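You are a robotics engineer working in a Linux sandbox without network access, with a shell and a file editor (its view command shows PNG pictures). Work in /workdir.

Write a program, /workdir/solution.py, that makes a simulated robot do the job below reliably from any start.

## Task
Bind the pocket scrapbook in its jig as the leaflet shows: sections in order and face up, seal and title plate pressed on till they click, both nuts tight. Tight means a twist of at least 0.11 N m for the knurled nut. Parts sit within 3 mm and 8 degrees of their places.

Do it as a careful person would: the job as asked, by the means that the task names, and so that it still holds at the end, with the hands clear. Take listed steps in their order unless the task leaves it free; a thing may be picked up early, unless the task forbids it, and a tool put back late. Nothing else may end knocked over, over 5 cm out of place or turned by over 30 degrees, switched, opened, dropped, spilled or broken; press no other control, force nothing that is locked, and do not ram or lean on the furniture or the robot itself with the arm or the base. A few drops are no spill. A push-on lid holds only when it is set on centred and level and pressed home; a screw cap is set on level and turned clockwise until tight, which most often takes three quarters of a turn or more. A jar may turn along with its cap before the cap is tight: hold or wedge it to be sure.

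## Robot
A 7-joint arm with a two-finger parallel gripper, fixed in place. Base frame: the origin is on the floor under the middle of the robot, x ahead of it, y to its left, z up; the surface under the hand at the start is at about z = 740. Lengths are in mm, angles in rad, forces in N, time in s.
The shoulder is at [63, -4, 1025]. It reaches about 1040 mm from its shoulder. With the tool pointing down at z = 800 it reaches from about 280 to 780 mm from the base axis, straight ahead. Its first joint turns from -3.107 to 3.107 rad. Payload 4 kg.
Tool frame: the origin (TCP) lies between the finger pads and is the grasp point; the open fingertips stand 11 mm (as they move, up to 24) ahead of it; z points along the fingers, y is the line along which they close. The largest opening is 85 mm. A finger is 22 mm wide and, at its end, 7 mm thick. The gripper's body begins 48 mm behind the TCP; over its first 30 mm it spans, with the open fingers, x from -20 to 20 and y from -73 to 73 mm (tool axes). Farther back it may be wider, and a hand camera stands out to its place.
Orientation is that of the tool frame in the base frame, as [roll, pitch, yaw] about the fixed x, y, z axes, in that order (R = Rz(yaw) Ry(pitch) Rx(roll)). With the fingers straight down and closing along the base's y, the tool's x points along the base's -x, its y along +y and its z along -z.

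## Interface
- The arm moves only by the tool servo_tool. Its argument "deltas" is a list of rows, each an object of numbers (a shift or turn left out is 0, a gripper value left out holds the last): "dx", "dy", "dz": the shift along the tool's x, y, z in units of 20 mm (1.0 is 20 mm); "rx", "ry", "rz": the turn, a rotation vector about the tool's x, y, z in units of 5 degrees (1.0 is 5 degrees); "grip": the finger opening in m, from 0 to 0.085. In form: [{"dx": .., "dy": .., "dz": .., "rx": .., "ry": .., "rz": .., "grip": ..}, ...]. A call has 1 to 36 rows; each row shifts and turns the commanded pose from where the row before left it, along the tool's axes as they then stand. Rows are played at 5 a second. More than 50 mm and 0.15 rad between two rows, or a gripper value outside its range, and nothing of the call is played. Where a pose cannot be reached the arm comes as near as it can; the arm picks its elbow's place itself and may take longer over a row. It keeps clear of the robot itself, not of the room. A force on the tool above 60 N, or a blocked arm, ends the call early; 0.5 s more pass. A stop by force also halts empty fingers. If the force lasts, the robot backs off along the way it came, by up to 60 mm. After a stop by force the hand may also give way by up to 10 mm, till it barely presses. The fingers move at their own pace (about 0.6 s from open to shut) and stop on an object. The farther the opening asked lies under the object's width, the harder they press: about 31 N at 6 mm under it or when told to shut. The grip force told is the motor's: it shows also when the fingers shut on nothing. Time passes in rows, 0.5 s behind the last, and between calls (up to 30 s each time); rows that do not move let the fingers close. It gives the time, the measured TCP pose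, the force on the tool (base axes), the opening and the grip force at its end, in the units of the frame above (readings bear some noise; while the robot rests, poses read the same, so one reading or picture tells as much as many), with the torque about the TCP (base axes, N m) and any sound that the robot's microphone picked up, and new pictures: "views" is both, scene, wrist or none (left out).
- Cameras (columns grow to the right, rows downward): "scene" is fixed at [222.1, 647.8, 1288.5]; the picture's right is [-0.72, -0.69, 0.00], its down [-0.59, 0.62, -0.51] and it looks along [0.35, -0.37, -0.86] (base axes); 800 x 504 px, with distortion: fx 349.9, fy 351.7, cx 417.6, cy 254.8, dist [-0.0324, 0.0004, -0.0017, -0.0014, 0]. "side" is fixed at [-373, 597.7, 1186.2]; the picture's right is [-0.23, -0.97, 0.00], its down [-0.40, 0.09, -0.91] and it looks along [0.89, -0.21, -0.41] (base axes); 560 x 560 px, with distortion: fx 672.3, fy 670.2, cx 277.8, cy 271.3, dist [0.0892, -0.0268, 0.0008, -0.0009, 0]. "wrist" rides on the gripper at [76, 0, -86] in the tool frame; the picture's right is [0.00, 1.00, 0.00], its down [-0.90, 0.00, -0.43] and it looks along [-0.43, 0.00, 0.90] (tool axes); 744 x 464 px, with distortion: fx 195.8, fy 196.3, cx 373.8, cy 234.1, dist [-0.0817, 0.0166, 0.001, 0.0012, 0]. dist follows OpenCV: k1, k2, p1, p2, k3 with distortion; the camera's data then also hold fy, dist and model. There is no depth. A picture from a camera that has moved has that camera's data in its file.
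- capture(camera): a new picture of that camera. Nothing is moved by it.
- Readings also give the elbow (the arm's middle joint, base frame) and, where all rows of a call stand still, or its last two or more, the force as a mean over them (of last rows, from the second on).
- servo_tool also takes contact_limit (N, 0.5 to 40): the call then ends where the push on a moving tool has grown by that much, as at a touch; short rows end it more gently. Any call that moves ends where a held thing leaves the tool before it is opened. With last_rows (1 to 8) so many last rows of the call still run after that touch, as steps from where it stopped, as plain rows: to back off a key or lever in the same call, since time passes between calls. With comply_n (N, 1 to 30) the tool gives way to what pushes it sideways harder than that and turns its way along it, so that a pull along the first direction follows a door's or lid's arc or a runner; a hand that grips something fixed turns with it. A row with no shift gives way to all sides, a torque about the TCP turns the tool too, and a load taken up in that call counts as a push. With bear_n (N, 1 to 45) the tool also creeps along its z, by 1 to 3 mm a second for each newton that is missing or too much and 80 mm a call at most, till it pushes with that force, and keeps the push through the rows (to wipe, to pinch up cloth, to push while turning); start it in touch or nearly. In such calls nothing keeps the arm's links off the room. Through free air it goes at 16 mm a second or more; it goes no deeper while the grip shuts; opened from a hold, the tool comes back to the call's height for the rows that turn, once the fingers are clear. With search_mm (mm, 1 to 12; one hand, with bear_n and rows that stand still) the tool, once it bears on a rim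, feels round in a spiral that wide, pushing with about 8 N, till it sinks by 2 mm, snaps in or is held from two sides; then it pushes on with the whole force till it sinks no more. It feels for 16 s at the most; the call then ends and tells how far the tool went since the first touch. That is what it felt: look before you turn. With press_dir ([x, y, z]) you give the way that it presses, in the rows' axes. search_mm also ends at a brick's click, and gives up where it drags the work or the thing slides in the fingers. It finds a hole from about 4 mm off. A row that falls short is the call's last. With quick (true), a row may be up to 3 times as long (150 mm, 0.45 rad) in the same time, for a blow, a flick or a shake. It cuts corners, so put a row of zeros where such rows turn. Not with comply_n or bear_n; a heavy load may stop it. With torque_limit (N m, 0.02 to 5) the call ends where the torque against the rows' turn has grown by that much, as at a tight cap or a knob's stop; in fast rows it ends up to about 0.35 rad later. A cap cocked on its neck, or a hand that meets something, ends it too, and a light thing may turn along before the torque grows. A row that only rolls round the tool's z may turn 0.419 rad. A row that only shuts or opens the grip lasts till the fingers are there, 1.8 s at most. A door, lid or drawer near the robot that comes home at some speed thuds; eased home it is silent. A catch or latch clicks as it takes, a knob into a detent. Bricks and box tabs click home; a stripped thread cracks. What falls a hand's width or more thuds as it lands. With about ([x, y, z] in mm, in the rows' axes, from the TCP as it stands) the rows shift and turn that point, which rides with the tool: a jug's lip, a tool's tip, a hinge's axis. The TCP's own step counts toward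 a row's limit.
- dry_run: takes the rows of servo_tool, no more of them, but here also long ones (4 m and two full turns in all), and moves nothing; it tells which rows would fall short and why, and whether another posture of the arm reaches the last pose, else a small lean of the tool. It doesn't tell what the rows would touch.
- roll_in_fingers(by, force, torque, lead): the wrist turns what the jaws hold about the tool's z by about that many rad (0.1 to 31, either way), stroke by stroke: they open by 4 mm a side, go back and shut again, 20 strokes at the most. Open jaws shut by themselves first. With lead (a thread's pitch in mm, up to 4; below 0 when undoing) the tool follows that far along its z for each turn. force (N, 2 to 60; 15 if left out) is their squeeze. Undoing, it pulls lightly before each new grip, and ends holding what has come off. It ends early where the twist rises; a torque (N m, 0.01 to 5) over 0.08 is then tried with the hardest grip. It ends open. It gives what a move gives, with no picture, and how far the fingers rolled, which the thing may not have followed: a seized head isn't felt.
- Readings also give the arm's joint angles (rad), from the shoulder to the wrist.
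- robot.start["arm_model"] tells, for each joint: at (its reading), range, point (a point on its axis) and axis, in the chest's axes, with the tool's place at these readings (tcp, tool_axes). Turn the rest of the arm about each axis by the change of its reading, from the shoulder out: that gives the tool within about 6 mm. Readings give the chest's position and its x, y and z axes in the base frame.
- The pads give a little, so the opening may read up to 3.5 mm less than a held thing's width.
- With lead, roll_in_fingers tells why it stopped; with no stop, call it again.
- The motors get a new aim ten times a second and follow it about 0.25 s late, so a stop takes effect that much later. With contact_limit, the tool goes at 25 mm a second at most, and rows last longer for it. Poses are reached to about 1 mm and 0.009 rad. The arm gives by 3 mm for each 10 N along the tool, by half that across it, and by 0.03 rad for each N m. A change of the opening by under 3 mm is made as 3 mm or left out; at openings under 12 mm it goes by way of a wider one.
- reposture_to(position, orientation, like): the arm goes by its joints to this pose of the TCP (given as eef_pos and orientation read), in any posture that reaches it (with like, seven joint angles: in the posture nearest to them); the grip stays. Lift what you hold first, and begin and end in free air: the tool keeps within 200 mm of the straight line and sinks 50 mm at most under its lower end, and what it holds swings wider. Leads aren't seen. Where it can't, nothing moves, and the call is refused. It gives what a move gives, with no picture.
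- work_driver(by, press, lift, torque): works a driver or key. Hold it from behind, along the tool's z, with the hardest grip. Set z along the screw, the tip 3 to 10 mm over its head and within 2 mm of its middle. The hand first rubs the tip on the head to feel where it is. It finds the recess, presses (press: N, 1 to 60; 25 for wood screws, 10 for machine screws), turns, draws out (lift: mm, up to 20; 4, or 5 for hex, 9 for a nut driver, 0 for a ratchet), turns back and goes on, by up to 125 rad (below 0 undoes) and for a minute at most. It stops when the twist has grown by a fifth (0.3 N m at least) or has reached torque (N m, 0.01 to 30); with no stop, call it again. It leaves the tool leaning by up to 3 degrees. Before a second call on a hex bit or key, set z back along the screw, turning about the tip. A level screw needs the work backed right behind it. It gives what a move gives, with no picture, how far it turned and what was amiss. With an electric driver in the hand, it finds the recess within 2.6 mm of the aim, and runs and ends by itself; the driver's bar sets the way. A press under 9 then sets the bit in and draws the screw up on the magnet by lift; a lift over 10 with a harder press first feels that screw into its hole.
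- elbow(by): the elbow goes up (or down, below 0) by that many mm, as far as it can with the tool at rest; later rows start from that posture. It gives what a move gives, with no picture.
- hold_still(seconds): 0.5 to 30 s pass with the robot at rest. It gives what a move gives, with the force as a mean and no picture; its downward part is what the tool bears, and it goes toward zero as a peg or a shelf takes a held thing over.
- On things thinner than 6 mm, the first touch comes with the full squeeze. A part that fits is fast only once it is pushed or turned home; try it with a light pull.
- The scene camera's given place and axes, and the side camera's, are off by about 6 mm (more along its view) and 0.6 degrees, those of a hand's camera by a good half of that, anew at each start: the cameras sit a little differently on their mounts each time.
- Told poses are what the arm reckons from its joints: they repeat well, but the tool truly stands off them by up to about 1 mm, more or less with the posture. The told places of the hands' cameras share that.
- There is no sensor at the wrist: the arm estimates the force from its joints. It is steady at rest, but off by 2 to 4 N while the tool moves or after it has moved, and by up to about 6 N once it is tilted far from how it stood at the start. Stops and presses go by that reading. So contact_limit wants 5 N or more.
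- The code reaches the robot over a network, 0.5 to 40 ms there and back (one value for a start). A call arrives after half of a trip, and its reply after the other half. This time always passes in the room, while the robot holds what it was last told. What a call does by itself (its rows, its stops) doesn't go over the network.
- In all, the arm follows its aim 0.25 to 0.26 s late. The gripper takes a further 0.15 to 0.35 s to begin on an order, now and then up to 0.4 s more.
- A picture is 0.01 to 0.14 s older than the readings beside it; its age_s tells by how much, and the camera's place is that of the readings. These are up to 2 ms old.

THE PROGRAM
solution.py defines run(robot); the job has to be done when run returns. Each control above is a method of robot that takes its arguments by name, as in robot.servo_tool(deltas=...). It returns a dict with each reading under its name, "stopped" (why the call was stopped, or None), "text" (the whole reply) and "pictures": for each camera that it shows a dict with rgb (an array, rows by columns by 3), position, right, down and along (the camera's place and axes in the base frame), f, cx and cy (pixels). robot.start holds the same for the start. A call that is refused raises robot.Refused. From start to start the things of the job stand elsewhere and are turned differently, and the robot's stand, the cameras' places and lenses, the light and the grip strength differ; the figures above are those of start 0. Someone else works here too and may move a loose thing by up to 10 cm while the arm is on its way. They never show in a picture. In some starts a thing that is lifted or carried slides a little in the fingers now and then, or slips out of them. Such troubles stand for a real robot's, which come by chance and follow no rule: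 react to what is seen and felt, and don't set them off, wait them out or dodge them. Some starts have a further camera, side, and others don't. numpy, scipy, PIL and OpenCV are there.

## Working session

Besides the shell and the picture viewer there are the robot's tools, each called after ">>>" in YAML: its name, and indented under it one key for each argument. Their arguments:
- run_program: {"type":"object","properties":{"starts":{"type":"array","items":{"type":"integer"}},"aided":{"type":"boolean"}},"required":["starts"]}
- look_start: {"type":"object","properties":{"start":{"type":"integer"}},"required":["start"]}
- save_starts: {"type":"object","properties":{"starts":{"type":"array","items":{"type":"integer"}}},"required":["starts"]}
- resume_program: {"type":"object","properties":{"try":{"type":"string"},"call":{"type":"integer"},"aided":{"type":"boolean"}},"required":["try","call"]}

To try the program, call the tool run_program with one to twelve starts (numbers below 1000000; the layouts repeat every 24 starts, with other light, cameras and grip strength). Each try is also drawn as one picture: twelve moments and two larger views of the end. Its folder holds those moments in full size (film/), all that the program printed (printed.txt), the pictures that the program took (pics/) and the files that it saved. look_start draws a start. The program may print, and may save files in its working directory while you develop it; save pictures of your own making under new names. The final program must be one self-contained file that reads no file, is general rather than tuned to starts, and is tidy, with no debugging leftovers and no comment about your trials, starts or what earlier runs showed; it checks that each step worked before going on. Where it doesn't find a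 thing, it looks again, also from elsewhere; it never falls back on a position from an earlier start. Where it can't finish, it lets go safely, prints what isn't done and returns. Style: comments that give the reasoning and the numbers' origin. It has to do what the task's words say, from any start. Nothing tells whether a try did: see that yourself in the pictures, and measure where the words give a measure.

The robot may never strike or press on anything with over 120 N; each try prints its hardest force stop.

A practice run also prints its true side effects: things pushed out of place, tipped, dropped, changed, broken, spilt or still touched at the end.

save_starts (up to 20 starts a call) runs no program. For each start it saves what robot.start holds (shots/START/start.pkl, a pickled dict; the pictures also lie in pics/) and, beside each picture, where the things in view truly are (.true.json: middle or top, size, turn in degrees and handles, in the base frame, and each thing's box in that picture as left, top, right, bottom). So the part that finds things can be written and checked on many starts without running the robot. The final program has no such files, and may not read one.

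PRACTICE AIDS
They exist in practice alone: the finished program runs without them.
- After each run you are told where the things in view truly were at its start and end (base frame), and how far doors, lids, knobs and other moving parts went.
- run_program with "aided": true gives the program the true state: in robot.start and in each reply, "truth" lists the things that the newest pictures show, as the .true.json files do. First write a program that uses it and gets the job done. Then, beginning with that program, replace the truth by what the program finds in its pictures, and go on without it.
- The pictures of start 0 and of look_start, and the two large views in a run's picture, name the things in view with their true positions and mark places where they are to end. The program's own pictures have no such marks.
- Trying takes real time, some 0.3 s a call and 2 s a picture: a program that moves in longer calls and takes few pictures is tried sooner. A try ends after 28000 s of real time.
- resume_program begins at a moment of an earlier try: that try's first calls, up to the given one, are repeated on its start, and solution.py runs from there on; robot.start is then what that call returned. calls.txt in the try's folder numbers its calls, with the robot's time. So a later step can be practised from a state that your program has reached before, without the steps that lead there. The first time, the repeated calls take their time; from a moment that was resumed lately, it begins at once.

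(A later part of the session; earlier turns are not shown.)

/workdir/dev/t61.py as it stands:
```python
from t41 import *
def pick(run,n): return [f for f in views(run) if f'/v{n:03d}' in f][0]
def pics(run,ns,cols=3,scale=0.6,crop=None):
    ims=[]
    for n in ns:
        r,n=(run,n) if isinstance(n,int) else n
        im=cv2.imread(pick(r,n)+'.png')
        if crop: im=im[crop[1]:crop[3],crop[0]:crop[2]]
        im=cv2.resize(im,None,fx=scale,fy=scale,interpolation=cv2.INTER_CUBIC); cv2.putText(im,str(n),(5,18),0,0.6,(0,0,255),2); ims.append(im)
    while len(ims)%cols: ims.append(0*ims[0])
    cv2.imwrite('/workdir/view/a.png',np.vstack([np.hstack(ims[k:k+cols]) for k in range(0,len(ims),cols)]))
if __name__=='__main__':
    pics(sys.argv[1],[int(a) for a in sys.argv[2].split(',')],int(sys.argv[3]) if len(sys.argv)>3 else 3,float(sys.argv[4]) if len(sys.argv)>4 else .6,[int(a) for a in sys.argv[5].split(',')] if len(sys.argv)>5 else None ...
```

>>> run_program:
  starts: [168,170,171,172,173,174,175,176,178,179,186,191]

```text
start 168: the program ran to its end; ended at 1154 s after 628 calls; force stops 0; side effects: none; picture: runs/033_start168/film.png
truly, at the start (base frame, mm): binding jig middle [425.0, 470.0, 751.0], turned 0.0 degrees; back cover middle [269.0, 339.0, 783.0], turned -3.0 degrees; road map section middle [617.0, 479.0, 753.0], turned 1.0 degrees; marbled section middle [93.0, 348.0, 753.0], turned -2.0 degrees; ledger section middle [625.0, 340.0, 753.0], turned 5.0 degrees; bus ticket section middle [276.0, 479.0, 753.0], turned -4.0 degrees; postage section middle [705.0, 484.0, 753.0], turned 1.0 degrees; music section middle [181.0, 344.0, 753.0], turned -2.0 degrees; blue patterned section middle [529.0, 474.0,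 753.0], turned 5.0 degrees; moth section middle [100.0, 488.0, 753.0], turned -4.0 degrees; dictionary section middle [713.0, 345.0, 753.0], turned 1.0 degrees; shell section middle [188.0, 484.0, 753.0], turned -2.0 degrees; front cover middle [537.0, 335.0, 753.0], turned 3.0 degrees; brass spine strip middle [409.0, 598.0, 752.0], turned 82.0 degrees; bee seal medallion middle [380.0, 349.0, 754.0], turned 5.0 degrees; title plate middle [443.0, 355.0, 753.0], turned 5.0 degrees
truly, at the end (base frame, mm): binding jig middle [425.0, 470.0, 751.0], turned 0.0 degrees; back cover middle [425.0, 470.0, 789.0], turned -1.0 degrees; road map section middle [425.0, 470.0, 763.0], turned -1.0 degrees; marbled section middle [425.0, 470.0, 768.0], turned -1.0 degrees; ledger section middle [426.0, 470.0, 772.0], turned -1.0 degrees; bus ticket section middle [426.0, 470.0, 777.0], turned -1.0 degrees; postage section middle [425.0, 469.0, 781.0], turned -1.0 degrees; music section middle [425.0, 469.0, 785.0], turned -1.0 degrees; blue patterned section middle [426.0, 469.0, 790.0], turned -1.0 degrees; moth section middle [426.0, 470.0, 794.0], turned 0.0 degrees; dictionary section middle [426.0, 470.0, 799.0], turned -1.0 degrees; shell section middle [425.0, 469.0, 803.0], turned -1.0 degrees; front cover middle [425.0, 469.0, 808.0], turned -1.0 degrees; brass spine strip middle [406.0, 469.0, 810.0], turned 179.0 degrees; bee seal medallion middle [434.0, 445.0, 812.0], turned 5.0 degrees; title plate middle [435.0, 493.0, 811.0], turned -2.0 degrees
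The scrapbook is bound.

start 170: the program ran to its end; ended at 1312 s after 699 calls; force stops 0; side effects: none; picture: runs/033_start170/film.png
truly, at the start (base frame, mm): binding jig middle [425.0, 470.0, 751.0], turned 0.0 degrees; back cover middle [272.0, 334.0, 783.0], turned 172.0 degrees; road map section middle [628.0, 545.0, 753.0], turned 14.0 degrees; marbled section middle [71.0, 354.0, 753.0], turned -7.0 degrees; ledger section middle [667.0, 410.0, 753.0], turned 18.0 degrees; bus ticket section middle [264.0, 468.0, 753.0], turned -9.0 degrees; postage section middle [713.0, 569.0, 753.0], turned 14.0 degrees; music section middle [158.0, 342.0, 753.0], turned -7.0 degrees; blue patterned section middle [544.0, 520.0, 753.0], turned 18.0 degrees; moth section middle [90.0, 492.0, 753.0], turned -9.0 degrees; dictionary section middle [751.0, 434.0, 753.0], turned 14.0 degrees; shell section middle [177.0, 480.0, 753.0], turned -7.0 degrees; front cover middle [582.0, 386.0, 753.0], turned 16.0 degrees; brass spine strip middle [392.0, 591.0, 752.0], turned 102.0 degrees; bee seal medallion middle [396.0, 309.0, 754.0], turned -13.0 degrees; title plate middle [459.0, 295.0, 753.0], turned -13.0 degrees
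truly, at the end (base frame, mm): binding jig middle [425.0, 470.0, 751.0], turned 0.0 degrees; back cover middle [425.0, 470.0, 789.0], turned -1.0 degrees; road map section middle [425.0, 470.0, 763.0], turned -1.0 degrees; marbled section middle [425.0, 470.0, 768.0], turned 0.0 degrees; ledger section middle [425.0, 470.0, 772.0], turned -1.0 degrees; bus ticket section middle [425.0, 470.0, 777.0], turned 0.0 degrees; postage section middle [425.0, 470.0, 781.0], turned 0.0 degrees; music section middle [425.0, 470.0, 785.0], turned -1.0 degrees; blue patterned section middle [425.0, 470.0, 790.0], turned 0.0 degrees; moth section middle [425.0, 470.0, 794.0], turned -1.0 degrees; dictionary section middle [425.0, 470.0, 799.0], turned -1.0 degrees; shell section middle [425.0, 470.0, 803.0], turned 0.0 degrees; front cover middle [425.0, 470.0, 808.0], turned 0.0 degrees; brass spine strip middle [406.0, 470.0, 810.0], turned 180.0 degrees; bee seal medallion middle [434.0, 446.0, 812.0], turned -1.0 degrees; title plate middle [434.0, 494.0, 811.0], turned 0.0 degrees
The scrapbook is bound.

start 171: the program ran to its end; ended at 1109 s after 581 calls; force stops 0; side effects: none; picture: runs/033_start171/film.png
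truly, at the start (base frame, mm): binding jig middle [385.0, -492.0, 751.0], turned -135.0 degrees; back cover middle [636.0, -208.0, 777.0], turned 87.0 degrees; road map section middle [239.0, -677.0, 753.0], turned -149.0 degrees; marbled section middle [553.0, -252.0, 753.0], turned -130.0 degrees; ledger section middle [162.0, -560.0, 753.0], turned -145.0 degrees; bus ticket section middle [545.0, -477.0, 753.0], turned -132.0 degrees; postage section middle [166.0, -725.0, 753.0], turned -149.0 degrees; music section middle [496.0, -319.0, 753.0], turned -130.0 degrees; blue patterned section middle [313.0, -628.0, 753.0], turned -145.0 degrees; moth section middle [660.0, -343.0, 753.0], turned -132.0 degrees; dictionary section middle [89.0, -608.0, 753.0], turned -149.0 degrees; shell section middle [602.0, -410.0, 753.0], turned -130.0 degrees; front cover middle [235.0, -511.0, 753.0], turned -147.0 degrees; brass spine strip middle [470.0, -574.0, 752.0], turned -35.0 degrees; bee seal medallion middle [321.0, -340.0, 754.0], turned -155.0 degrees; title plate middle [263.0, -367.0, 753.0], turned -155.0 degrees
truly, at the end (base frame, mm): binding jig middle [385.0, -492.0, 751.0], turned -135.0 degrees; back cover middle [385.0, -491.0, 789.0], turned -136.0 degrees; road map section middle [385.0, -491.0, 763.0], turned -136.0 degrees; marbled section middle [385.0, -491.0, 768.0], turned -136.0 degrees; ledger section middle [385.0, -491.0, 772.0], turned -136.0 degrees; bus ticket section middle [385.0, -491.0, 777.0], turned -136.0 degrees; postage section middle [385.0, -491.0, 781.0], turned -136.0 degrees; music section middle [384.0, -491.0, 785.0], turned -136.0 degrees; blue patterned section middle [385.0, -492.0, 790.0], turned -136.0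 degrees; moth section middle [385.0, -491.0, 794.0], turned -135.0 degrees; dictionary section middle [385.0, -492.0, 799.0], turned -135.0 degrees; shell section middle [385.0, -492.0, 803.0], turned -135.0 degrees; front cover middle [385.0, -492.0, 808.0], turned -135.0 degrees; brass spine strip middle [398.0, -478.0, 810.0], turned 44.0 degrees; bee seal medallion middle [362.0, -481.0, 812.0], turned -136.0 degrees; title plate middle [395.0, -515.0, 811.0], turned -135.0 degrees
The scrapbook is bound.

start 172: the program ran to its end; ended at 1198 s after 656 calls; force stops 0; side effects: none; picture: runs/033_start172/film.png
truly, at the start (base frame, mm): binding jig middle [470.0, -375.0, 751.0], turned -90.0 degrees; back cover middle [369.0, -242.0, 783.0], turned -98.0 degrees; road map section middle [541.0, -617.0, 753.0], turned -95.0 degrees; marbled section middle [393.0, -68.0, 753.0], turned -97.0 degrees; ledger section middle [401.0, -610.0, 753.0], turned -91.0 degrees; bus ticket section middle [507.0, -261.0, 753.0], turned -99.0 degrees; postage section middle [537.0, -705.0, 753.0], turned -95.0 degrees; music section middle [381.0, -155.0, 753.0], turned -97.0 degrees; blue patterned section middle [545.0, -529.0, 753.0], turned -91.0 degrees; moth section middle [531.0, -87.0, 753.0], turned -99.0 degrees; dictionary section middle [397.0, -698.0, 753.0], turned -95.0 degrees; shell section middle [519.0, -174.0, 753.0], turned -97.0 degrees; front cover middle [405.0, -522.0, 753.0], turned -93.0 degrees; brass spine strip middle [634.0, -390.0, 752.0], turned -9.0 degrees; bee seal medallion middle [336.0, -377.0, 754.0], turned -99.0 degrees; title plate middle [326.0, -440.0, 753.0], turned -99.0 degrees
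truly, at the end (base frame, mm): binding jig middle [470.0, -375.0, 751.0], turned -90.0 degrees; back cover middle [470.0, -375.0, 789.0], turned -91.0 degrees; road map section middle [470.0, -375.0, 763.0], turned -91.0 degrees; marbled section middle [470.0, -375.0, 768.0], turned -91.0 degrees; ledger section middle [470.0, -375.0, 772.0], turned -90.0 degrees; bus ticket section middle [470.0, -375.0, 777.0], turned -90.0 degrees; postage section middle [471.0, -375.0, 781.0], turned -90.0 degrees; music section middle [470.0, -375.0, 785.0], turned -90.0 degrees; blue patterned section middle [470.0, -375.0, 790.0], turned -91.0 degrees; moth section middle [470.0, -375.0, 794.0], turned -91.0 degrees; dictionary section middle [470.0, -374.0, 799.0], turned -90.0 degrees; shell section middle [471.0, -374.0, 803.0], turned -90.0 degrees; front cover middle [470.0, -375.0, 808.0], turned -91.0 degrees; brass spine strip middle [471.0, -355.0, 810.0], turned 89.0 degrees; bee seal medallion middle [446.0, -383.0, 812.0], turned -92.0 degrees; title plate middle [494.0, -384.0, 811.0], turned -91.0 degrees
The scrapbook is bound.

start 173: the program ran to its end; ended at 1278 s after 708 calls; force stops 0; side effects: none; picture: runs/033_start173/film.png
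truly, at the start (base frame, mm): binding jig middle [387.0, 446.0, 751.0], turned 2.0 degrees; back cover middle [390.0, 611.0, 784.0], turned -89.0 degrees; road map section middle [621.0, 478.0, 753.0], turned -6.0 degrees; marbled section middle [30.0, 371.0, 753.0], turned 5.0 degrees; ledger section middle [612.0, 338.0, 753.0], turned -2.0 degrees; bus ticket section middle [197.0, 522.0, 753.0], turned 3.0 degrees; postage section middle [709.0, 472.0, 753.0], turned -6.0 degrees; music section middle [118.0, 377.0, 753.0], turned 5.0 degrees; blue patterned section middle [533.0, 484.0, 753.0], turned -2.0 degrees; moth section middle [21.0, 511.0, 753.0], turned 3.0 degrees; dictionary section middle [699.0, 332.0, 753.0], turned -6.0 degrees; shell section middle [109.0, 516.0, 753.0], turned 5.0 degrees; front cover middle [524.0, 344.0, 753.0], turned -4.0 degrees; brass spine strip middle [450.0, 619.0, 752.0], turned 88.0 degrees; bee seal medallion middle [318.0, 285.0, 754.0], turned -2.0 degrees; title plate middle [382.0, 283.0, 753.0], turned -2.0 degrees
truly, at the end (base frame, mm): binding jig middle [387.0, 446.0, 751.0], turned 2.0 degrees; back cover middle [387.0, 446.0, 789.0], turned 3.0 degrees; road map section middle [387.0, 446.0, 763.0], turned 3.0 degrees; marbled section middle [387.0, 446.0, 768.0], turned 3.0 degrees; ledger section middle [387.0, 447.0, 772.0], turned 3.0 degrees; bus ticket section middle [388.0, 447.0, 777.0], turned 3.0 degrees; postage section middle [388.0, 446.0, 781.0], turned 3.0 degrees; music section middle [388.0, 447.0, 785.0], turned 3.0 degrees; blue patterned section middle [387.0, 447.0, 790.0], turned 3.0 degrees; moth section middle [387.0, 447.0, 794.0], turned 3.0 degrees; dictionary section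 middle [387.0, 447.0, 799.0], turned 3.0 degrees; shell section middle [387.0, 446.0, 803.0], turned 3.0 degrees; front cover middle [387.0, 446.0, 808.0], turned 3.0 degrees; brass spine strip middle [368.0, 445.0, 810.0], turned -177.0 degrees; bee seal medallion middle [397.0, 422.0, 812.0], turned 6.0 degrees; title plate middle [395.0, 470.0, 811.0], turned 3.0 degrees
The scrapbook is bound.

start 174: the program ran to its end; ended at 1184 s after 637 calls; force stops 0; side effects: none; picture: runs/033_start174/film.png
truly, at the start (base frame, mm): binding jig middle [425.0, 470.0, 751.0], turned 0.0 degrees; back cover middle [261.0, 325.0, 783.0], turned -17.0 degrees; road map section middle [630.0, 484.0, 753.0], turned -7.0 degrees; marbled section middle [93.0, 377.0, 753.0], turned -16.0 degrees; ledger section middle [618.0, 344.0, 753.0], turned -3.0 degrees; bus ticket section middle [302.0, 459.0, 753.0], turned -18.0 degrees; postage section middle [717.0, 476.0, 753.0], turned -7.0 degrees; music section middle [177.0, 351.0, 753.0], turned -16.0 degrees; blue patterned section middle [542.0, 491.0, 753.0], turned -3.0 degrees; moth section middle [134.0, 511.0, 753.0], turned -18.0 degrees; dictionary section middle [706.0, 337.0, 753.0], turned -7.0 degrees; shell section middle [218.0, 485.0, 753.0], turned -16.0 degrees; front cover middle [531.0, 351.0, 753.0], turned -5.0 degrees; brass spine strip middle [420.0, 594.0, 752.0], turned 76.0 degrees; bee seal medallion middle [390.0, 292.0, 754.0], turned 14.0 degrees; title plate middle [453.0, 308.0, 753.0], turned 14.0 degrees
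truly, at the end (base frame, mm): binding jig middle [425.0, 470.0, 751.0], turned 0.0 degrees; back cover middle [425.0, 470.0, 789.0], turned 0.0 degrees; road map section middle [425.0, 470.0, 763.0], turned 0.0 degrees; marbled section middle [425.0, 470.0, 768.0], turned 0.0 degrees; ledger section middle [426.0, 470.0, 772.0], turned 0.0 degrees; bus ticket section middle [425.0, 470.0, 777.0], turned 0.0 degrees; postage section middle [425.0, 470.0, 781.0], turned 0.0 degrees; music section middle [425.0, 470.0, 785.0], turned 1.0 degrees; blue patterned section middle [425.0, 471.0, 790.0], turned 0.0 degrees; moth section middle [425.0, 470.0, 794.0], turned 0.0 degrees; dictionary section middle [425.0, 470.0, 799.0], turned 0.0 degrees; shell section middle [425.0, 470.0, 803.0], turned 0.0 degrees; front cover middle [425.0, 471.0, 808.0], turned 1.0 degrees; brass spine strip middle [406.0, 470.0, 810.0], turned -180.0 degrees; bee seal medallion middle [434.0, 447.0, 812.0], turned 2.0 degrees; title plate middle [434.0, 495.0, 811.0], turned 0.0 degrees
The scrapbook is bound.

start 175: the program ran to its end; ended at 1099 s after 670 calls; force stops 0; side effects: none; picture: runs/033_start175/film.png
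truly, at the start (base frame, mm): binding jig middle [361.0, 525.0, 751.0], turned 6.0 degrees; back cover middle [-43.0, 523.0, 774.0], turned 102.0 degrees; road map section middle [603.0, 519.0, 753.0], turned 1.0 degrees; marbled section middle [37.0, 395.0, 753.0], turned -3.0 degrees; ledger section middle [611.0, 379.0, 753.0], turned 5.0 degrees; bus ticket section middle [223.0, 522.0, 753.0], turned -5.0 degrees; postage section middle [691.0, 524.0, 753.0], turned 1.0 degrees; music section middle [125.0, 389.0, 753.0], turned -3.0 degrees; blue patterned section middle [516.0, 514.0, 753.0], turned 5.0 degrees; moth section middle [47.0, 535.0, 753.0], turned -5.0 degrees; dictionary section middle [699.0, 384.0, 753.0], turned 1.0 degrees; shell section middle [135.0, 528.0, 753.0], turned -3.0 degrees; front cover middle [524.0, 374.0, 753.0], turned 3.0 degrees; brass spine strip middle [377.0, 655.0, 752.0], turned 94.0 degrees; bee seal medallion middle [358.0, 351.0, 754.0], turned 9.0 degrees; title plate middle [421.0, 361.0, 753.0], turned 9.0 degrees
truly, at the end (base frame, mm): binding jig middle [361.0, 525.0, 751.0], turned 6.0 degrees; back cover middle [361.0, 525.0, 789.0], turned 6.0 degrees; road map section middle [361.0, 525.0, 763.0], turned 6.0 degrees; marbled section middle [361.0, 525.0, 768.0], turned 7.0 degrees; ledger section middle [361.0, 525.0, 772.0], turned 7.0 degrees; bus ticket section middle [361.0, 525.0, 777.0], turned 7.0 degrees; postage section middle [361.0, 526.0, 781.0], turned 7.0 degrees; music section middle [361.0, 525.0, 786.0], turned 7.0 degrees; blue patterned section middle [361.0, 525.0, 790.0], turned 7.0 degrees; moth section middle [361.0, 526.0, 794.0], turned 7.0 degrees; dictionary section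 middle [361.0, 526.0, 799.0], turned 6.0 degrees; shell section middle [361.0, 525.0, 803.0], turned 6.0 degrees; front cover middle [361.0, 525.0, 808.0], turned 6.0 degrees; brass spine strip middle [342.0, 523.0, 810.0], turned -174.0 degrees; bee seal medallion middle [372.0, 502.0, 812.0], turned 7.0 degrees; title plate middle [367.0, 550.0, 811.0], turned 6.0 degrees
Stopped, as the arm can't get there. Not done: second nut.

start 176: the program ran to its end; ended at 1190 s after 650 calls; force stops 0; side effects: none; picture: runs/033_start176/film.png
truly, at the start (base frame, mm): binding jig middle [366.0, 510.0, 751.0], turned 179.0 degrees; back cover middle [188.0, 412.0, 781.0], turned -5.0 degrees; road map section middle [571.0, 563.0, 753.0], turned 4.0 degrees; marbled section middle [38.0, 414.0, 753.0], turned -7.0 degrees; ledger section middle [586.0, 424.0, 753.0], turned 8.0 degrees; bus ticket section middle [233.0, 527.0, 753.0], turned -9.0 degrees; postage section middle [659.0, 572.0, 753.0], turned 4.0 degrees; music section middle [125.0, 401.0, 753.0], turned -7.0 degrees; blue patterned section middle [484.0, 554.0, 753.0], turned 8.0 degrees; moth section middle [58.0, 552.0, 753.0], turned -9.0 degrees; dictionary section middle [673.0, 433.0, 753.0], turned 4.0 degrees; shell section middle [146.0, 540.0, 753.0], turned -7.0 degrees; front cover middle [498.0, 415.0, 753.0], turned 6.0 degrees; brass spine strip middle [366.0, 642.0, 752.0], turned 70.0 degrees; bee seal medallion middle [315.0, 358.0, 754.0], turned 8.0 degrees; title plate middle [378.0, 367.0, 753.0], turned 8.0 degrees
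truly, at the end (base frame, mm): binding jig middle [366.0, 510.0, 751.0], turned 179.0 degrees; back cover middle [366.0, 510.0, 789.0], turned -1.0 degrees; road map section middle [366.0, 510.0, 763.0], turned -1.0 degrees; marbled section middle [366.0, 510.0, 768.0], turned -1.0 degrees; ledger section middle [366.0, 510.0, 772.0], turned 0.0 degrees; bus ticket section middle [366.0, 510.0, 777.0], turned 0.0 degrees; postage section middle [366.0, 510.0, 781.0], turned 0.0 degrees; music section middle [366.0, 511.0, 785.0], turned -1.0 degrees; blue patterned section middle [366.0, 510.0, 790.0], turned -1.0 degrees; moth section middle [366.0, 510.0, 794.0], turned -1.0 degrees; dictionary section middle [366.0, 511.0, 799.0], turned 0.0 degrees; shell section middle [366.0, 510.0, 803.0], turned -1.0 degrees; front cover middle [366.0, 510.0, 808.0], turned -1.0 degrees; brass spine strip middle [347.0, 510.0, 810.0], turned 179.0 degrees; bee seal medallion middle [375.0, 486.0, 812.0], turned -2.0 degrees; title plate middle [375.0, 534.0, 811.0], turned -1.0 degrees
The scrapbook is bound.

start 178: the program ran to its end; ended at 1320 s after 730 calls; force stops 1, the hardest at 60 N; side effects: none; picture: runs/033_start178/film.png
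truly, at the start (base frame, mm): binding jig middle [562.0, 244.0, 751.0], turned -45.0 degrees; back cover middle [251.0, 477.0, 772.0], turned 146.0 degrees; road map section middle [753.0, 126.0, 753.0], turned -46.0 degrees; marbled section middle [264.0, 372.0, 753.0], turned -44.0 degrees; ledger section middle [655.0, 26.0, 753.0], turned -42.0 degrees; bus ticket section middle [488.0, 346.0, 753.0], turned -46.0 degrees; postage section middle [815.0, 64.0, 753.0], turned -46.0 degrees; music section middle [327.0, 310.0, 753.0], turned -44.0 degrees; blue patterned section middle [690.0, 187.0, 753.0], turned -42.0 degrees; moth section middle [363.0, 471.0, 753.0], turned -46.0 degrees; dictionary section middle [717.0, -36.0, 753.0], turned -46.0 degrees; shell section middle [426.0, 409.0, 753.0], turned -44.0 degrees; front cover middle [592.0, 87.0, 753.0], turned -44.0 degrees; brass spine strip middle [693.0, 338.0, 752.0], turned 60.0 degrees; bee seal medallion middle [429.0, 176.0, 754.0], turned -37.0 degrees; title plate middle [480.0, 138.0, 753.0], turned -37.0 degrees
truly, at the end (base frame, mm): binding jig middle [562.0, 244.0, 751.0], turned -45.0 degrees; back cover middle [562.0, 244.0, 789.0], turned -46.0 degrees; road map section middle [563.0, 243.0, 763.0], turned -46.0 degrees; marbled section middle [562.0, 244.0, 768.0], turned -45.0 degrees; ledger section middle [562.0, 244.0, 772.0], turned -45.0 degrees; bus ticket section middle [562.0, 244.0, 777.0], turned -46.0 degrees; postage section middle [562.0, 244.0, 781.0], turned -46.0 degrees; music section middle [563.0, 244.0, 785.0], turned -46.0 degrees; blue patterned section middle [562.0, 244.0, 790.0], turned -46.0 degrees; moth section middle [563.0, 244.0, 794.0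], turned -45.0 degrees; dictionary section middle [562.0, 244.0, 799.0], turned -45.0 degrees; shell section middle [562.0, 244.0, 803.0], turned -45.0 degrees; front cover middle [562.0, 244.0, 808.0], turned -45.0 degrees; brass spine strip middle [549.0, 257.0, 810.0], turned 134.0 degrees; bee seal medallion middle [551.0, 221.0, 812.0], turned -48.0 degrees; title plate middle [586.0, 255.0, 811.0], turned -46.0 degrees
The scrapbook is bound.

start 179: the program ran to its end; ended at 1355 s after 754 calls; force stops 0; side effects: none; picture: runs/033_start179/film.png
truly, at the start (base frame, mm): binding jig middle [403.0, 487.0, 751.0], turned 178.0 degrees; back cover middle [282.0, 304.0, 783.0], turned 152.0 degrees; road map section middle [652.0, 503.0, 753.0], turned 8.0 degrees; marbled section middle [116.0, 315.0, 753.0], turned 2.0 degrees; ledger section middle [675.0, 365.0, 753.0], turned 12.0 degrees; bus ticket section middle [291.0, 457.0, 753.0], turned 0.0 degrees; postage section middle [738.0, 518.0, 753.0], turned 8.0 degrees; music section middle [204.0, 316.0, 753.0], turned 1.0 degrees; blue patterned section middle [565.0, 488.0, 753.0], turned 12.0 degrees; moth section middle [115.0, 455.0, 753.0], turned 0.0 degrees; dictionary section middle [762.0, 380.0, 753.0], turned 8.0 degrees; shell section middle [203.0, 456.0, 753.0], turned 2.0 degrees; front cover middle [588.0, 350.0, 753.0], turned 10.0 degrees; brass spine strip middle [437.0, 617.0, 752.0], turned 86.0 degrees; bee seal medallion middle [379.0, 333.0, 754.0], turned -14.0 degrees; title plate middle [441.0, 317.0, 753.0], turned -14.0 degrees
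truly, at the end (base frame, mm): binding jig middle [403.0, 487.0, 751.0], turned 178.0 degrees; back cover middle [403.0, 487.0, 789.0], turned -2.0 degrees; road map section middle [403.0, 487.0, 763.0], turned -2.0 degrees; marbled section middle [403.0, 487.0, 768.0], turned -1.0 degrees; ledger section middle [403.0, 487.0, 772.0], turned -2.0 degrees; bus ticket section middle [403.0, 487.0, 777.0], turned -2.0 degrees; postage section middle [403.0, 487.0, 781.0], turned -2.0 degrees; music section middle [403.0, 487.0, 785.0], turned -2.0 degrees; blue patterned section middle [403.0, 487.0, 790.0], turned -2.0 degrees; moth section middle [403.0, 487.0, 794.0], turned -2.0 degrees; dictionary section middle [403.0, 487.0, 799.0], turned -2.0 degrees; shell section middle [403.0, 486.0, 803.0], turned -2.0 degrees; front cover middle [403.0, 486.0, 808.0], turned -2.0 degrees; brass spine strip middle [384.0, 487.0, 810.0], turned 178.0 degrees; bee seal medallion middle [412.0, 462.0, 812.0], turned 0.0 degrees; title plate middle [413.0, 510.0, 811.0], turned -1.0 degrees
The scrapbook is bound.

start 186: the program ran to its end; ended at 1034 s after 490 calls; force stops 0; side effects: none; picture: runs/033_start186/film.png
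truly, at the start (base frame, mm): binding jig middle [491.0, 456.0, 751.0], turned -45.0 degrees; back cover middle [304.0, 541.0, 782.0], turned -51.0 degrees; road map section middle [669.0, 346.0, 753.0], turned -39.0 degrees; marbled section middle [227.0, 670.0, 753.0], turned -49.0 degrees; ledger section middle [584.0, 235.0, 753.0], turned -35.0 degrees; bus ticket section middle [448.0, 624.0, 753.0], turned -51.0 degrees; postage section middle [739.0, 292.0, 753.0], turned -39.0 degrees; music section middle [284.0, 602.0, 753.0], turned -49.0 degrees; blue patterned section middle [599.0, 399.0, 753.0], turned -35.0 degrees; moth section middle [335.0, 759.0, 753.0], turned -51.0 degrees; dictionary section middle [654.0, 181.0, 753.0], turned -39.0 degrees; shell section middle [391.0, 692.0, 753.0], turned -49.0 degrees; front cover middle [514.0, 288.0, 753.0], turned -37.0 degrees; brass spine strip middle [583.0, 551.0, 752.0], turned 30.0 degrees; bee seal medallion middle [357.0, 416.0, 754.0], turned -41.0 degrees; title plate middle [405.0, 374.0, 753.0], turned -41.0 degrees
truly, at the end (base frame, mm): binding jig middle [491.0, 456.0, 751.0], turned -45.0 degrees; back cover middle [492.0, 456.0, 790.0], turned -45.0 degrees; road map section middle [491.0, 455.0, 763.0], turned -45.0 degrees; marbled section middle [491.0, 456.0, 768.0], turned -45.0 degrees; ledger section middle [492.0, 456.0, 772.0], turned -45.0 degrees; bus ticket section middle [491.0, 456.0, 776.0], turned -45.0 degrees; postage section middle [492.0, 455.0, 781.0], turned -45.0 degrees; music section middle [492.0, 455.0, 785.0], turned -45.0 degrees; blue patterned section middle [492.0, 455.0, 790.0], turned -45.0 degrees; moth section middle [492.0, 456.0, 794.0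], turned -46.0 degrees; dictionary section middle [492.0, 455.0, 799.0], turned -45.0 degrees; shell section middle [466.0, 552.0, 742.0], turned -46.0 degrees; front cover middle [514.0, 288.0, 753.0], turned -37.0 degrees; brass spine strip middle [583.0, 551.0, 752.0], turned 30.0 degrees; bee seal medallion middle [357.0, 416.0, 754.0], turned -41.0 degrees; title plate middle [405.0, 374.0, 753.0], turned -41.0 degrees
too long

start 191: the program ran to its end; ended at 1322 s after 701 calls; force stops 0; side effects: none; picture: runs/033_start191/film.png
truly, at the start (base frame, mm): binding jig middle [350.0, 527.0, 751.0], turned -45.0 degrees; back cover middle [145.0, 513.0, 781.0], turned 54.0 degrees; road map section middle [564.0, 375.0, 753.0], turned -53.0 degrees; marbled section middle [51.0, 665.0, 753.0], turned -50.0 degrees; ledger section middle [455.0, 288.0, 753.0], turned -49.0 degrees; bus ticket section middle [270.0, 616.0, 753.0], turned -52.0 degrees; postage section middle [619.0, 306.0, 753.0], turned -53.0 degrees; music section middle [106.0, 597.0, 753.0], turned -50.0 degrees; blue patterned section middle [509.0, 444.0, 753.0], turned -49.0 degrees; moth section middle [160.0, 753.0, 753.0], turned -52.0 degrees; dictionary section middle [509.0, 219.0, 753.0], turned -53.0 degrees; shell section middle [215.0, 684.0, 753.0], turned -50.0 degrees; front cover middle [400.0, 357.0, 753.0], turned -51.0 degrees; brass spine strip middle [435.0, 627.0, 752.0], turned 34.0 degrees; bee seal medallion middle [231.0, 410.0, 754.0], turned -49.0 degrees; title plate middle [273.0, 362.0, 753.0], turned -49.0 degrees
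truly, at the end (base frame, mm): binding jig middle [350.0, 527.0, 751.0], turned -45.0 degrees; back cover middle [350.0, 527.0, 789.0], turned -45.0 degrees; road map section middle [350.0, 527.0, 763.0], turned -45.0 degrees; marbled section middle [350.0, 527.0, 768.0], turned -45.0 degrees; ledger section middle [350.0, 527.0, 772.0], turned -45.0 degrees; bus ticket section middle [350.0, 527.0, 777.0], turned -44.0 degrees; postage section middle [350.0, 526.0, 781.0], turned -44.0 degrees; music section middle [351.0, 527.0, 785.0], turned -44.0 degrees; blue patterned section middle [351.0, 527.0, 790.0], turned -44.0 degrees; moth section middle [351.0, 527.0, 794.0], turned -45.0 degrees; dictionary section middle [351.0, 527.0, 799.0], turned -45.0 degrees; shell section middle [350.0, 526.0, 803.0], turned -45.0 degrees; front cover middle [350.0, 526.0, 808.0], turned -45.0 degrees; brass spine strip middle [337.0, 540.0, 810.0], turned -45.0 degrees; bee seal medallion middle [339.0, 503.0, 812.0], turned -43.0 degrees; title plate middle [373.0, 537.0, 811.0], turned -46.0 degrees
The scrapbook is bound.
```

```bash
cd /workdir; for s in 168 170 171 172 173 174 176 178 179 191; do echo "--- $s"; grep -E "SETBACK|STOP|REFUSED|MOVED|SEAL|REFIND|nodump|DRAG|STAND|heard: [^s]" runs/033_start$s/log.txt | grep -vE "at a touch|has grown|torque asked" | cut -c1-150 | head -12; done
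```

```text
--- 168
[474 c363 v124]   hold MOVED [-0.74 -1.46  0.24] [0.34 1.49 0.36] sup 0.76 0.78 op 55.9
[574 c446 v148]   SEAL close-up (-0.3,1.0,815.0 y2.0 t0.0)
[690 c545 v176]   hold MOVED [-0.29 -0.29 -0.12] [ 0.06 -0.19 -0.04] seen [-1.81 -0.88  0.08] sup 0.87 0.8 op 14.8
[906 c576 v178] STOP it turns too hard, or the strokes slip, at about 0.14 N m (-18.5,33.6,841.4 y-99.6 t0.5) [-3.7, -0.6, -1.6] 23.1
[931 c594 v183]   hold MOVED [0.03 0.03 0.08] [ 0.15  0.15 -0.09] seen [-1.49 -0.44  0.28] sup 0.88 0.77 op 16.1
[935 c598 v184]  REFIND BOOK
[1146 c622 v187] STOP it turns too hard, or the strokes slip, at about 0.14 N m (-19.2,-35.5,841.7 y-122.9 t0.4) [-3.5, -0.1, -0.8] 23.1
--- 170
[313 c218 v75]  DRAG postage section (288.1,100.5,755.3 y14.0 t0.0)
[347 c233 v78]  DRAG postage section (249.9,91.8,755.3 y13.5 t0.1)
[388 c256 v82]   hold MOVED [-1.26  0.51 -1.47] [-0.48  0.03 -0.16] sup 0.94 0.94 op 54.3
[546 c383 v116]  DRAG dictionary section (326.9,-33.9,755.5 y14.0 t0.1)
[582 c402 v119]  DRAG dictionary section (293.8,-42.0,755.8 y14.1 t2.5)
[790 c570 v162]   SEAL close-up (0.6,0.8,815.0 y-2.0 t0.0)
--- 171
[462 c356 v116]   hold MOVED [ 0.03 -0.32 -2.37] [ 0.23  0.07 -0.4 ] sup 0.49 0.79 op 54.0
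[480 c374 v122]   hold MOVED [-0.27 -1.51  1.67] [ 2.63  0.22 -0.18] sup 0.44 0.79 op 56.1
[516 c405 v133]  REFIND BOOK
[565 c438 v141]   hold MOVED [ 0.18 -0.   -0.4 ] [0.09 0.4  0.38] seen [-1.52 -1.36 -0.28] sup 0.68 0.59 op 27.9
[581 c448 v144]   SEAL close-up (-0.6,-0.3,815.0 y-0.0 t0.0)
[1100 c575 v173] STOP it turns too hard, or the strokes slip, at about 0.16 N m (-19.2,-34.0,841.4 y-92.3 t0.6) [-0.9, 0.9, 0.6] 23.1
--- 172
[640 c509 v156]   SEAL close-up (-0.5,0.4,815.0 y-4.0 t0.0)
[913 c584 v174] STOP it turns too hard, or the strokes slip, at about 0.16 N m (-19.4,35.4,841.9 y-125.4 t0.4) [0.6, 1.7, 0.1] 23.0
[980 c632 v186]   hold MOVED [-0.37 -0.37 -0.02] [-0.06  0.1  -0.11] seen [-1.36 -1.55  0.26] sup 0.89 0.87 op 14.8
[1190 c650 v188] STOP it turns too hard, or the strokes slip, at about 0.16 N m (-19.7,-34.6,842.0 y-133.8 t0.2) [0.2, 1.8, 1.8] 23.0
--- 173
[76 c37 v15]   hold MOVED [-0.46 -1.6   0.74] [-0.26 -0.6   0.42] sup 0.73 0.77 op 74.7
[103 c58 v19]   hold MOVED [-0.46 -1.6   0.74] [-0.26 -0.6   0.42] sup 0.78 0.82 op 74.7
[108 c63 v20]   hold MOVED [-0.46 -1.6   0.74] [-0.26 -0.6   0.42] sup 0.8 0.82 op 74.7
[114 c69 v21]   hold MOVED [ 0.91 -0.56  2.53] [-0.1   1.06  0.06] sup 0.28 0.85 op 74.7
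[130 c84 v22] SETBACK the back cover doesn't go between the brackets
[200 c142 v33]   hold MOVED [-1.72  1.14 -7.18] [ 0.17  2.92 -0.49] sup 0.32 0.67 op 74.4
[211 c152 v34]   hold MOVED [ -0.95   0.66 -13.52] [-0.15  1.29 -0.4 ] sup 0.57 0.8 op 74.4
[686 c543 v162]   SEAL close-up (-0.3,-0.1,815.0 y-8.0 t0.0)
[705 c555 v163]   SEAL close-up (-0.1,1.0,815.0 y8.0 t0.0)
[723 c566 v164]   SEAL close-up (-0.7,1.2,815.0 y4.0 t0.0)
[764 c594 v172]   hold MOVED [-0.13 -2.02 -0.53] [ 0.72  0.07 -0.2 ] sup 0.41 0.87 op 15.9
[806 c634 v182]   hold MOVED [-0.22 -0.22 -0.12] [ 0.02 -0.15 -0.15] seen [-1.83 -0.83  0.16] sup 0.9 0.84 op 14.8
--- 174
[439 c334 v113]  REFIND BOOK
[588 c461 v152]   SEAL close-up (0.7,1.5,815.0 y2.0 t0.0)
[960 c608 v184]  REFIND BOOK
--- 176
[607 c480 v152]   SEAL close-up (0.1,-0.7,815.0 y-2.0 t0.0)
[646 c507 v160]   hold MOVED [-0.41  2.38 -0.85] [ 0.05 -0.04 -0.36] sup 0.53 0.82 op 16.0
[971 c622 v182]  REFIND BOOK
--- 178
[83 c45 v16]   hold MOVED [ 5.98 -0.08 -0.24] [0.78 0.24 0.49] sup 0.28 0.52 op 74.0
[91 c52 v17]   hold MOVED [6.39 0.   2.98] [ 0.69  0.19 -0.08] sup 0.4 0.55 op 74.0
[98 c59 v18]   hold MOVED [6.35 0.05 5.39] [0.69 0.47 0.52] sup 0.41 0.6 op 74.0
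[140 c97 v21] SETBACK the back cover doesn't go between the brackets
[191 c136 v29]   hold MOVED [ 0.23 -1.35 -0.34] [ 0.04 -0.27  0.15] sup 0.67 0.9 op 74.4
[490 c377 v114] STOP stopped in row 7: the held thing left the tool; the commanded pose is now the measured one (-165.5,11.9,783.7 y89.9 t0.2) [-0.7, 
[490 c377 v114] SETBACK stopped in row 7: the held thing left the tool; the commanded pose is now the measured one
[672 c528 v161]   hold MOVED [-0.2  0.  -0.2] [ 0.09 -0.    0.02] seen [-0.71 -1.68 -0.73] sup 0.68 0.48 op 28.1
[692 c540 v164]   SEAL close-up (0.1,-0.3,815.0 y-2.0 t0.0)
[700 c545 v164] STOP stopped in row 3: the force on the tool passed its limit at 60 N (the readings are from after the stop); the c (9.3,-22.5,838.0 y
[720 c561 v169] STOP stopped in row 1: the held thing left the tool; the commanded pose is now the measured one (15.5,157.6,777.7 y15.3 t0.4) [-0.6, -
[720 c561 v169] SETBACK stopped in row 1: the held thing left the tool; the commanded pose is now the measured one
--- 179
[85 c44 v17]   hold MOVED [-0.   -0.55  0.17] [-0.27 -0.17  0.09] sup 0.85 0.85 op 74.5
[90 c49 v18]   hold MOVED [-0.   -0.55  0.17] [-0.27 -0.17  0.09] sup 0.85 0.85 op 74.5
[101 c59 v19]   hold MOVED [-0.   -0.55  0.17] [-0.27 -0.17  0.09] sup 0.86 0.87 op 74.5
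[106 c64 v20]   hold MOVED [-0.   -0.55  0.17] [-0.27 -0.17  0.09] sup 0.84 0.85 op 74.5
[111 c69 v21]   hold MOVED [-0.   -0.55  0.17] [-0.27 -0.17  0.09] sup 0.84 0.85 op 74.5
[114 c72 v21] SETBACK the back cover doesn't go between the brackets
[285 c201 v64]   hold MOVED [-1.31 -0.38 -0.64] [0.11 2.06 0.19] sup 0.88 0.89 op 54.1
[366 c264 v87]  DRAG postage section (334.5,39.1,755.6 y9.2 t0.0)
[543 c395 v125]  DRAG dictionary section (360.3,-98.3,755.6 y9.4 t0.0)
[579 c415 v129]   hold MOVED [-0.99  1.47 -2.33] [-0.92 -0.33 -0.91] sup 0.91 0.92 op 54.1
[740 c549 v168]   SEAL close-up (-0.5,0.5,815.0 y0.0 t0.0)
[770 c570 v173] STOP stopped in row 1: the held thing left the tool; the commanded pose is now the measured one (17.9,134.4,780.1 y-2.5 t2.9) [0.8, -2
--- 191
[626 c449 v161] SETBACK the title plate is not in sight
[694 c501 v175]   hold MOVED [-0.14  0.   -0.3 ] [0.09 0.23 0.11] seen [ 0.14 -0.64  0.64] sup 0.71 0.61 op 28.1
[710 c512 v178]   SEAL close-up (0.9,-1.0,815.0 y-6.0 t0.0)
[732 c527 v179]   SEAL close-up (-0.4,-0.6,815.0 y-0.0 t0.0)
[827 c600 v199]  REFIND BOOK
```

```bash
cd /workdir; tac runs/033_start175/log.txt | awk '{print} /== screw_on_nut/{exit}' | tac | cut -c1-200 | head -30; echo; awk '/== thread shell/{f=1} f' runs/033_start186/log.txt | cut -c1-190 | head -60
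```

```text
[898 c549 v174] == screw_on_nut cpu 71
[904 c553 v176]   bookfit 2 [-1.84 -0.17] -0.0 sup 0.71 shown 0.89
[907 c555 v177]   note nut []
[909 c557 v178]   note nut [('(-110.2,-211.5,761.5 y-6.1 t0.0)', 0.64)]
[913 c559 v179]   note nut []
[917 c561 v180]   note nut []
[921 c563 v181]   note nut []
[921 c563 v181]   note tipped nut []
[924 c565 v182]   note nut []
[924 c565 v182]   note tipped nut [('(-303.7,-268.7,755.3 y79.1 t0.0)', 0.62), ('(-314.5,-267.5,755.4 y79.4 t0.0)', 0.55), ('(-293.1,-269.8,755.4 y79.5 t0.0)', 0.52)]
[927 c566 v182] SETBACK the arm can't get there
[927 c566 v182]  recover NoneType (-260.6,-328.3,859.3 y90.0 t0.0) 0.0
[933 c570 v182]   straighten swivel 0.13
[939 c574 v184]   bookfit 2 [ 0.42 -0.32] 0.1 sup 0.74 shown 0.89
[943 c575 v184] SETBACK the arm can't get there
[943 c575 v184]  recover NoneType (-286.8,-315.4,859.0 y87.6 t0.1) 0.0
[949 c579 v184]   straighten swivel 0.16
[954 c583 v186]   bookfit 2 [-0.09  0.37] -0.0 sup 0.74 shown 0.88
[958 c584 v186] SETBACK the arm can't get there
[958 c584 v186]  recover NoneType (-285.3,-315.0,858.7 y87.7 t0.1) 0.0
[964 c588 v186]   straighten swivel 0.15
[969 c592 v188]   bookfit 2 [ 0.06 -0.2 ] -0.0 sup 0.75 shown 0.89
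[973 c593 v188] SETBACK the arm can't get there
[973 c593 v188]  recover NoneType (-286.9,-315.4,859.9 y87.9 t0.2) 0.0
[978 c597 v188]   straighten swivel 0.16
[984 c601 v190]   bookfit 2 [-0.16  0.3 ] -0.1 sup 0.73 shown 0.89
[988 c602 v190] SETBACK the arm can't get there
[988 c602 v190]  recover NoneType (-286.9,-315.1,859.2 y88.0 t0.1) 0.0
[993 c606 v190]   straighten swivel 0.16
[999 c610 v192]   bookfit 2 [ 0.2  -0.37] 0.0 sup 0.76 shown 0.88

[424 c326 v116] == thread shell section cpu 52
[424 c326 v116]   bookfit 2 [-0.22 -0.01] 0.1 sup 0.77 shown 0.98
[429 c330 v118]   locate q 0.88 (-238.0,95.0,755.3 y-4.2 t0.1) from (-237.9,95.1,755.1 y-4.2 t0.4)
[431 c331 v118]  grasp shell section (-238.0,95.0,755.3 y-4.2 t0.1) side 90 lean [-0. 10.] roll -24 cover 10.3 open 68 at [0. 2.] doubt 3.3
[436 c334 v118]   grip 44 54.1 [4.3, 0.0, 0.3]
[436 c335 v119]   hold [-0.07  0.2  -0.14] [-0.1  -0.4  -0.03] sup 0.92 0.92 op 54.1
[442 c339 v119]   feel put_down True above goal 4.3 side [-0.12  0.11] F [5.2, -1.8, 1.8]
[444 c341 v119]  SET ASIDE at (-150.1,87.4,755.4 y-6.2 t0.0)
[449 c346 v121]   locate q 0.84 (-150.5,87.6,755.8 y-6.5 t0.1) from (-150.4,87.5,755.9 y-6.5 t0.6)
[450 c347 v121]  grasp shell section (-150.5,87.6,755.8 y-6.5 t0.1) side 90 lean [0. 3.] roll -20 cover 9.3 open 68 at [ -0. -11.] doubt 3.9
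[454 c350 v121]   grip 44 54.1 [4.7, 1.1, -0.5]
[454 c351 v122]   hold [-0.05  0.05  0.3 ] [-0.22  0.51  0.02] sup 0.86 0.85 op 54.1
[457 c354 v123]   bookfit 1 [ 1.29 -1.31] 0.2 sup 0.72 shown 0.18
[459 c355 v123] STOP stopped in row 8: the held thing left the tool; the commanded pose is now the measured one (-74.3,31.2,796.8 y89.6 t3.3) [3.6, 1.7, 1.0] 43.7
[459 c355 v123] SETBACK stopped in row 8: the held thing left the tool; the commanded pose is now the measured one
[459 c355 v123]  recover NoneType (-74.3,31.2,796.8 y89.6 t3.3) 43.7
[465 c360 v125]   bookfit 2 [0.62 0.02] 0.5 sup 0.79 shown 0.98
[469 c363 v126]   note shell section []
[479 c367 v127]   note shell section [('(-86.4,49.9,744.6 y-0.8 t0.2)', 0.91)]
[489 c369 v128]   note shell section [('(-86.4,49.7,744.7 y-0.9 t0.2)', 0.91)]
[494 c371 v129]   locate q 0.91 (-86.5,49.7,744.7 y-0.9 t0.0) from (-86.4,49.7,744.7 y-0.9 t0.2)
[494 c371 v129]  DRAG shell section (-86.5,49.7,744.7 y-0.9 t0.0)
[498 c373 v130]   note shell section [('(-86.3,49.9,744.2 y-0.8 t0.2)', 0.91)]
[502 c375 v131]   locate q 0.93 (-86.4,49.9,744.4 y-0.8 t0.0) from (-86.3,49.9,744.2 y-0.8 t0.2)
[502 c375 v131]  DRAG shell section (-86.4,49.9,744.4 y-0.8 t0.0)
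[506 c377 v132]   note shell section [('(-86.4,49.4,744.4 y-0.8 t0.6)', 0.91)]
[511 c379 v133]   locate q 0.9 (-86.4,49.5,744.6 y-0.9 t0.0) from (-86.4,49.4,744.4 y-0.8 t0.6)
[511 c379 v133]  DRAG shell section (-86.4,49.5,744.6 y-0.9 t0.0)
[514 c381 v134]   note shell section [('(-86.1,49.7,744.5 y-0.8 t0.3)', 0.91)]
[518 c383 v135]   locate q 0.92 (-86.2,49.7,744.5 y-0.9 t0.0) from (-86.1,49.7,744.5 y-0.8 t0.3)
[518 c383 v135]  DRAG shell section (-86.2,49.7,744.5 y-0.9 t0.0)
[521 c385 v136]   note shell section [('(-86.5,49.7,744.9 y-0.8 t0.5)', 0.91)]
[525 c387 v137]   locate q 0.93 (-86.5,49.6,744.6 y-0.8 t0.0) from (-86.5,49.7,744.9 y-0.8 t0.5)
[525 c387 v137]  DRAG shell section (-86.5,49.6,744.6 y-0.8 t0.0)
[528 c389 v138]   note shell section [('(-86.5,49.6,744.9 y-0.8 t0.2)', 0.94), ('(-55.1,1.5,806.5 y178.3 t5.0)', 0.52)]
[538 c391 v139]   note shell section [('(-86.8,50.0,743.0 y-0.7 t1.0)', 0.95), ('(135.4,-100.3,755.0 y8.2 t2.0)', 0.81), ('(-4.0,21.3,818.5 y-179.7 t1.0)', 0.54)]
[547 c393 v140]   note shell section [('(-86.8,50.0,743.0 y-0.7 t1.0)', 0.95)]
[562 c395 v141]   note shell section [('(135.4,-100.3,755.0 y8.2 t2.0)', 0.81), ('(-86.8,50.0,743.0 y-0.7 t1.0)', 0.95)]
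[580 c397 v142]   note shell section [('(-86.8,50.0,743.0 y-0.7 t1.0)', 0.95), ('(-60.1,7.6,805.2 y-179.1 t5.6)', 0.55)]
[597 c399 v143]   note shell section [('(-86.8,50.0,743.0 y-0.7 t1.0)', 0.95), ('(-2.1,-1.1,804.1 y0.2 t0.6)', 0.56)]
[615 c401 v144]   note shell section [('(16.8,10.0,813.8 y0.4 t2.6)', 0.69), ('(66.8,20.4,811.6 y0.0 t0.2)', 0.58), ('(135.4,-100.3,755.0 y8.2 t2.0)', 0.81)]
[634 c403 v145]   note shell section [('(-4.0,21.3,818.5 y-179.7 t1.0)', 0.54)]
[639 c405 v146]   note shell section [('(-86.8,50.0,743.0 y-0.7 t1.0)', 0.95), ('(135.4,-100.3,755.0 y8.2 t2.0)', 0.81), ('(1.8,2.2,811.5 y-0.2 t0.8)', 0.54)]
[659 c407 v147]   note shell section [('(136.3,-100.0,756.8 y8.2 t0.8)', 0.82), ('(6.6,0.1,804.8 y0.5 t0.8)', 0.56), ('(70.6,-16.5,814.0 y0.1 t0.2)', 0.53)]
[679 c409 v148]   note shell section [('(-86.8,50.0,743.0 y-0.7 t1.0)', 0.95), ('(-15.3,-1.4,816.7 y-1.4 t3.1)', 0.75), ('(-62.5,5.0,809.6 y-179.8 t3.3)', 0.63)]
[699 c411 v149]   note shell section []
[704 c413 v150]   note shell section [('(-3.3,5.6,811.6 y-0.2 t7.1)', 0.72)]
[711 c415 v151]   note shell section []
[721 c417 v152]   note shell section []
[731 c419 v153]   note shell section [('(136.3,-100.0,756.8 y8.2 t0.8)', 0.82)]
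[741 c421 v154]   note shell section [('(136.3,-100.0,756.8 y8.2 t0.8)', 0.82), ('(99.1,-109.0,758.8 y-170.8 t6.8)', 0.53)]
[751 c423 v155]   note shell section [('(136.3,-100.0,756.8 y8.2 t0.8)', 0.82)]
[761 c425 v156]   note shell section [('(137.7,-100.8,755.9 y8.6 t1.1)', 0.83)]
[771 c427 v157]   note shell section [('(195.2,-22.2,760.3 y97.7 t0.6)', 0.58)]
[781 c429 v158]   note shell section [('(137.7,-100.8,755.9 y8.6 t1.1)', 0.83), ('(67.5,1.5,812.5 y-0.5 t2.7)', 0.59), ('(195.2,-22.2,760.3 y97.7 t0.6)', 0.58)]
[791 c431 v159]   note shell section [('(-86.8,50.0,743.0 y-0.7 t1.0)', 0.95), ('(137.7,-100.8,755.9 y8.6 t1.1)', 0.83), ('(-3.3,5.6,811.6 y-0.2 t7.1)', 0.72)]
[800 c433 v160]   note shell section [('(-86.2,49.8,744.4 y-0.8 t0.1)', 0.96), ('(-36.8,-0.1,814.5 y-179.9 t2.8)', 0.53), ('(-3.3,5.6,811.6 y-0.2 t7.1)', 0.72)]
[809 c435 v161]   note shell section [('(-86.2,49.5,745.0 y-0.9 t0.2)', 0.97), ('(-68.2,0.9,813.9 y-179.9 t0.5)', 0.64)]
[818 c437 v162]   note shell section []
[828 c439 v163]   note shell section [('(-86.2,49.5,745.0 y-0.9 t0.2)', 0.97)]
```

```bash
cd /workdir/dev; python - <<'E'
from t61 import *
pics('033_start186',[126,128,('033_start175',177),('033_start175',181)],2,0.9)
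E
```

```text
(no output)
```

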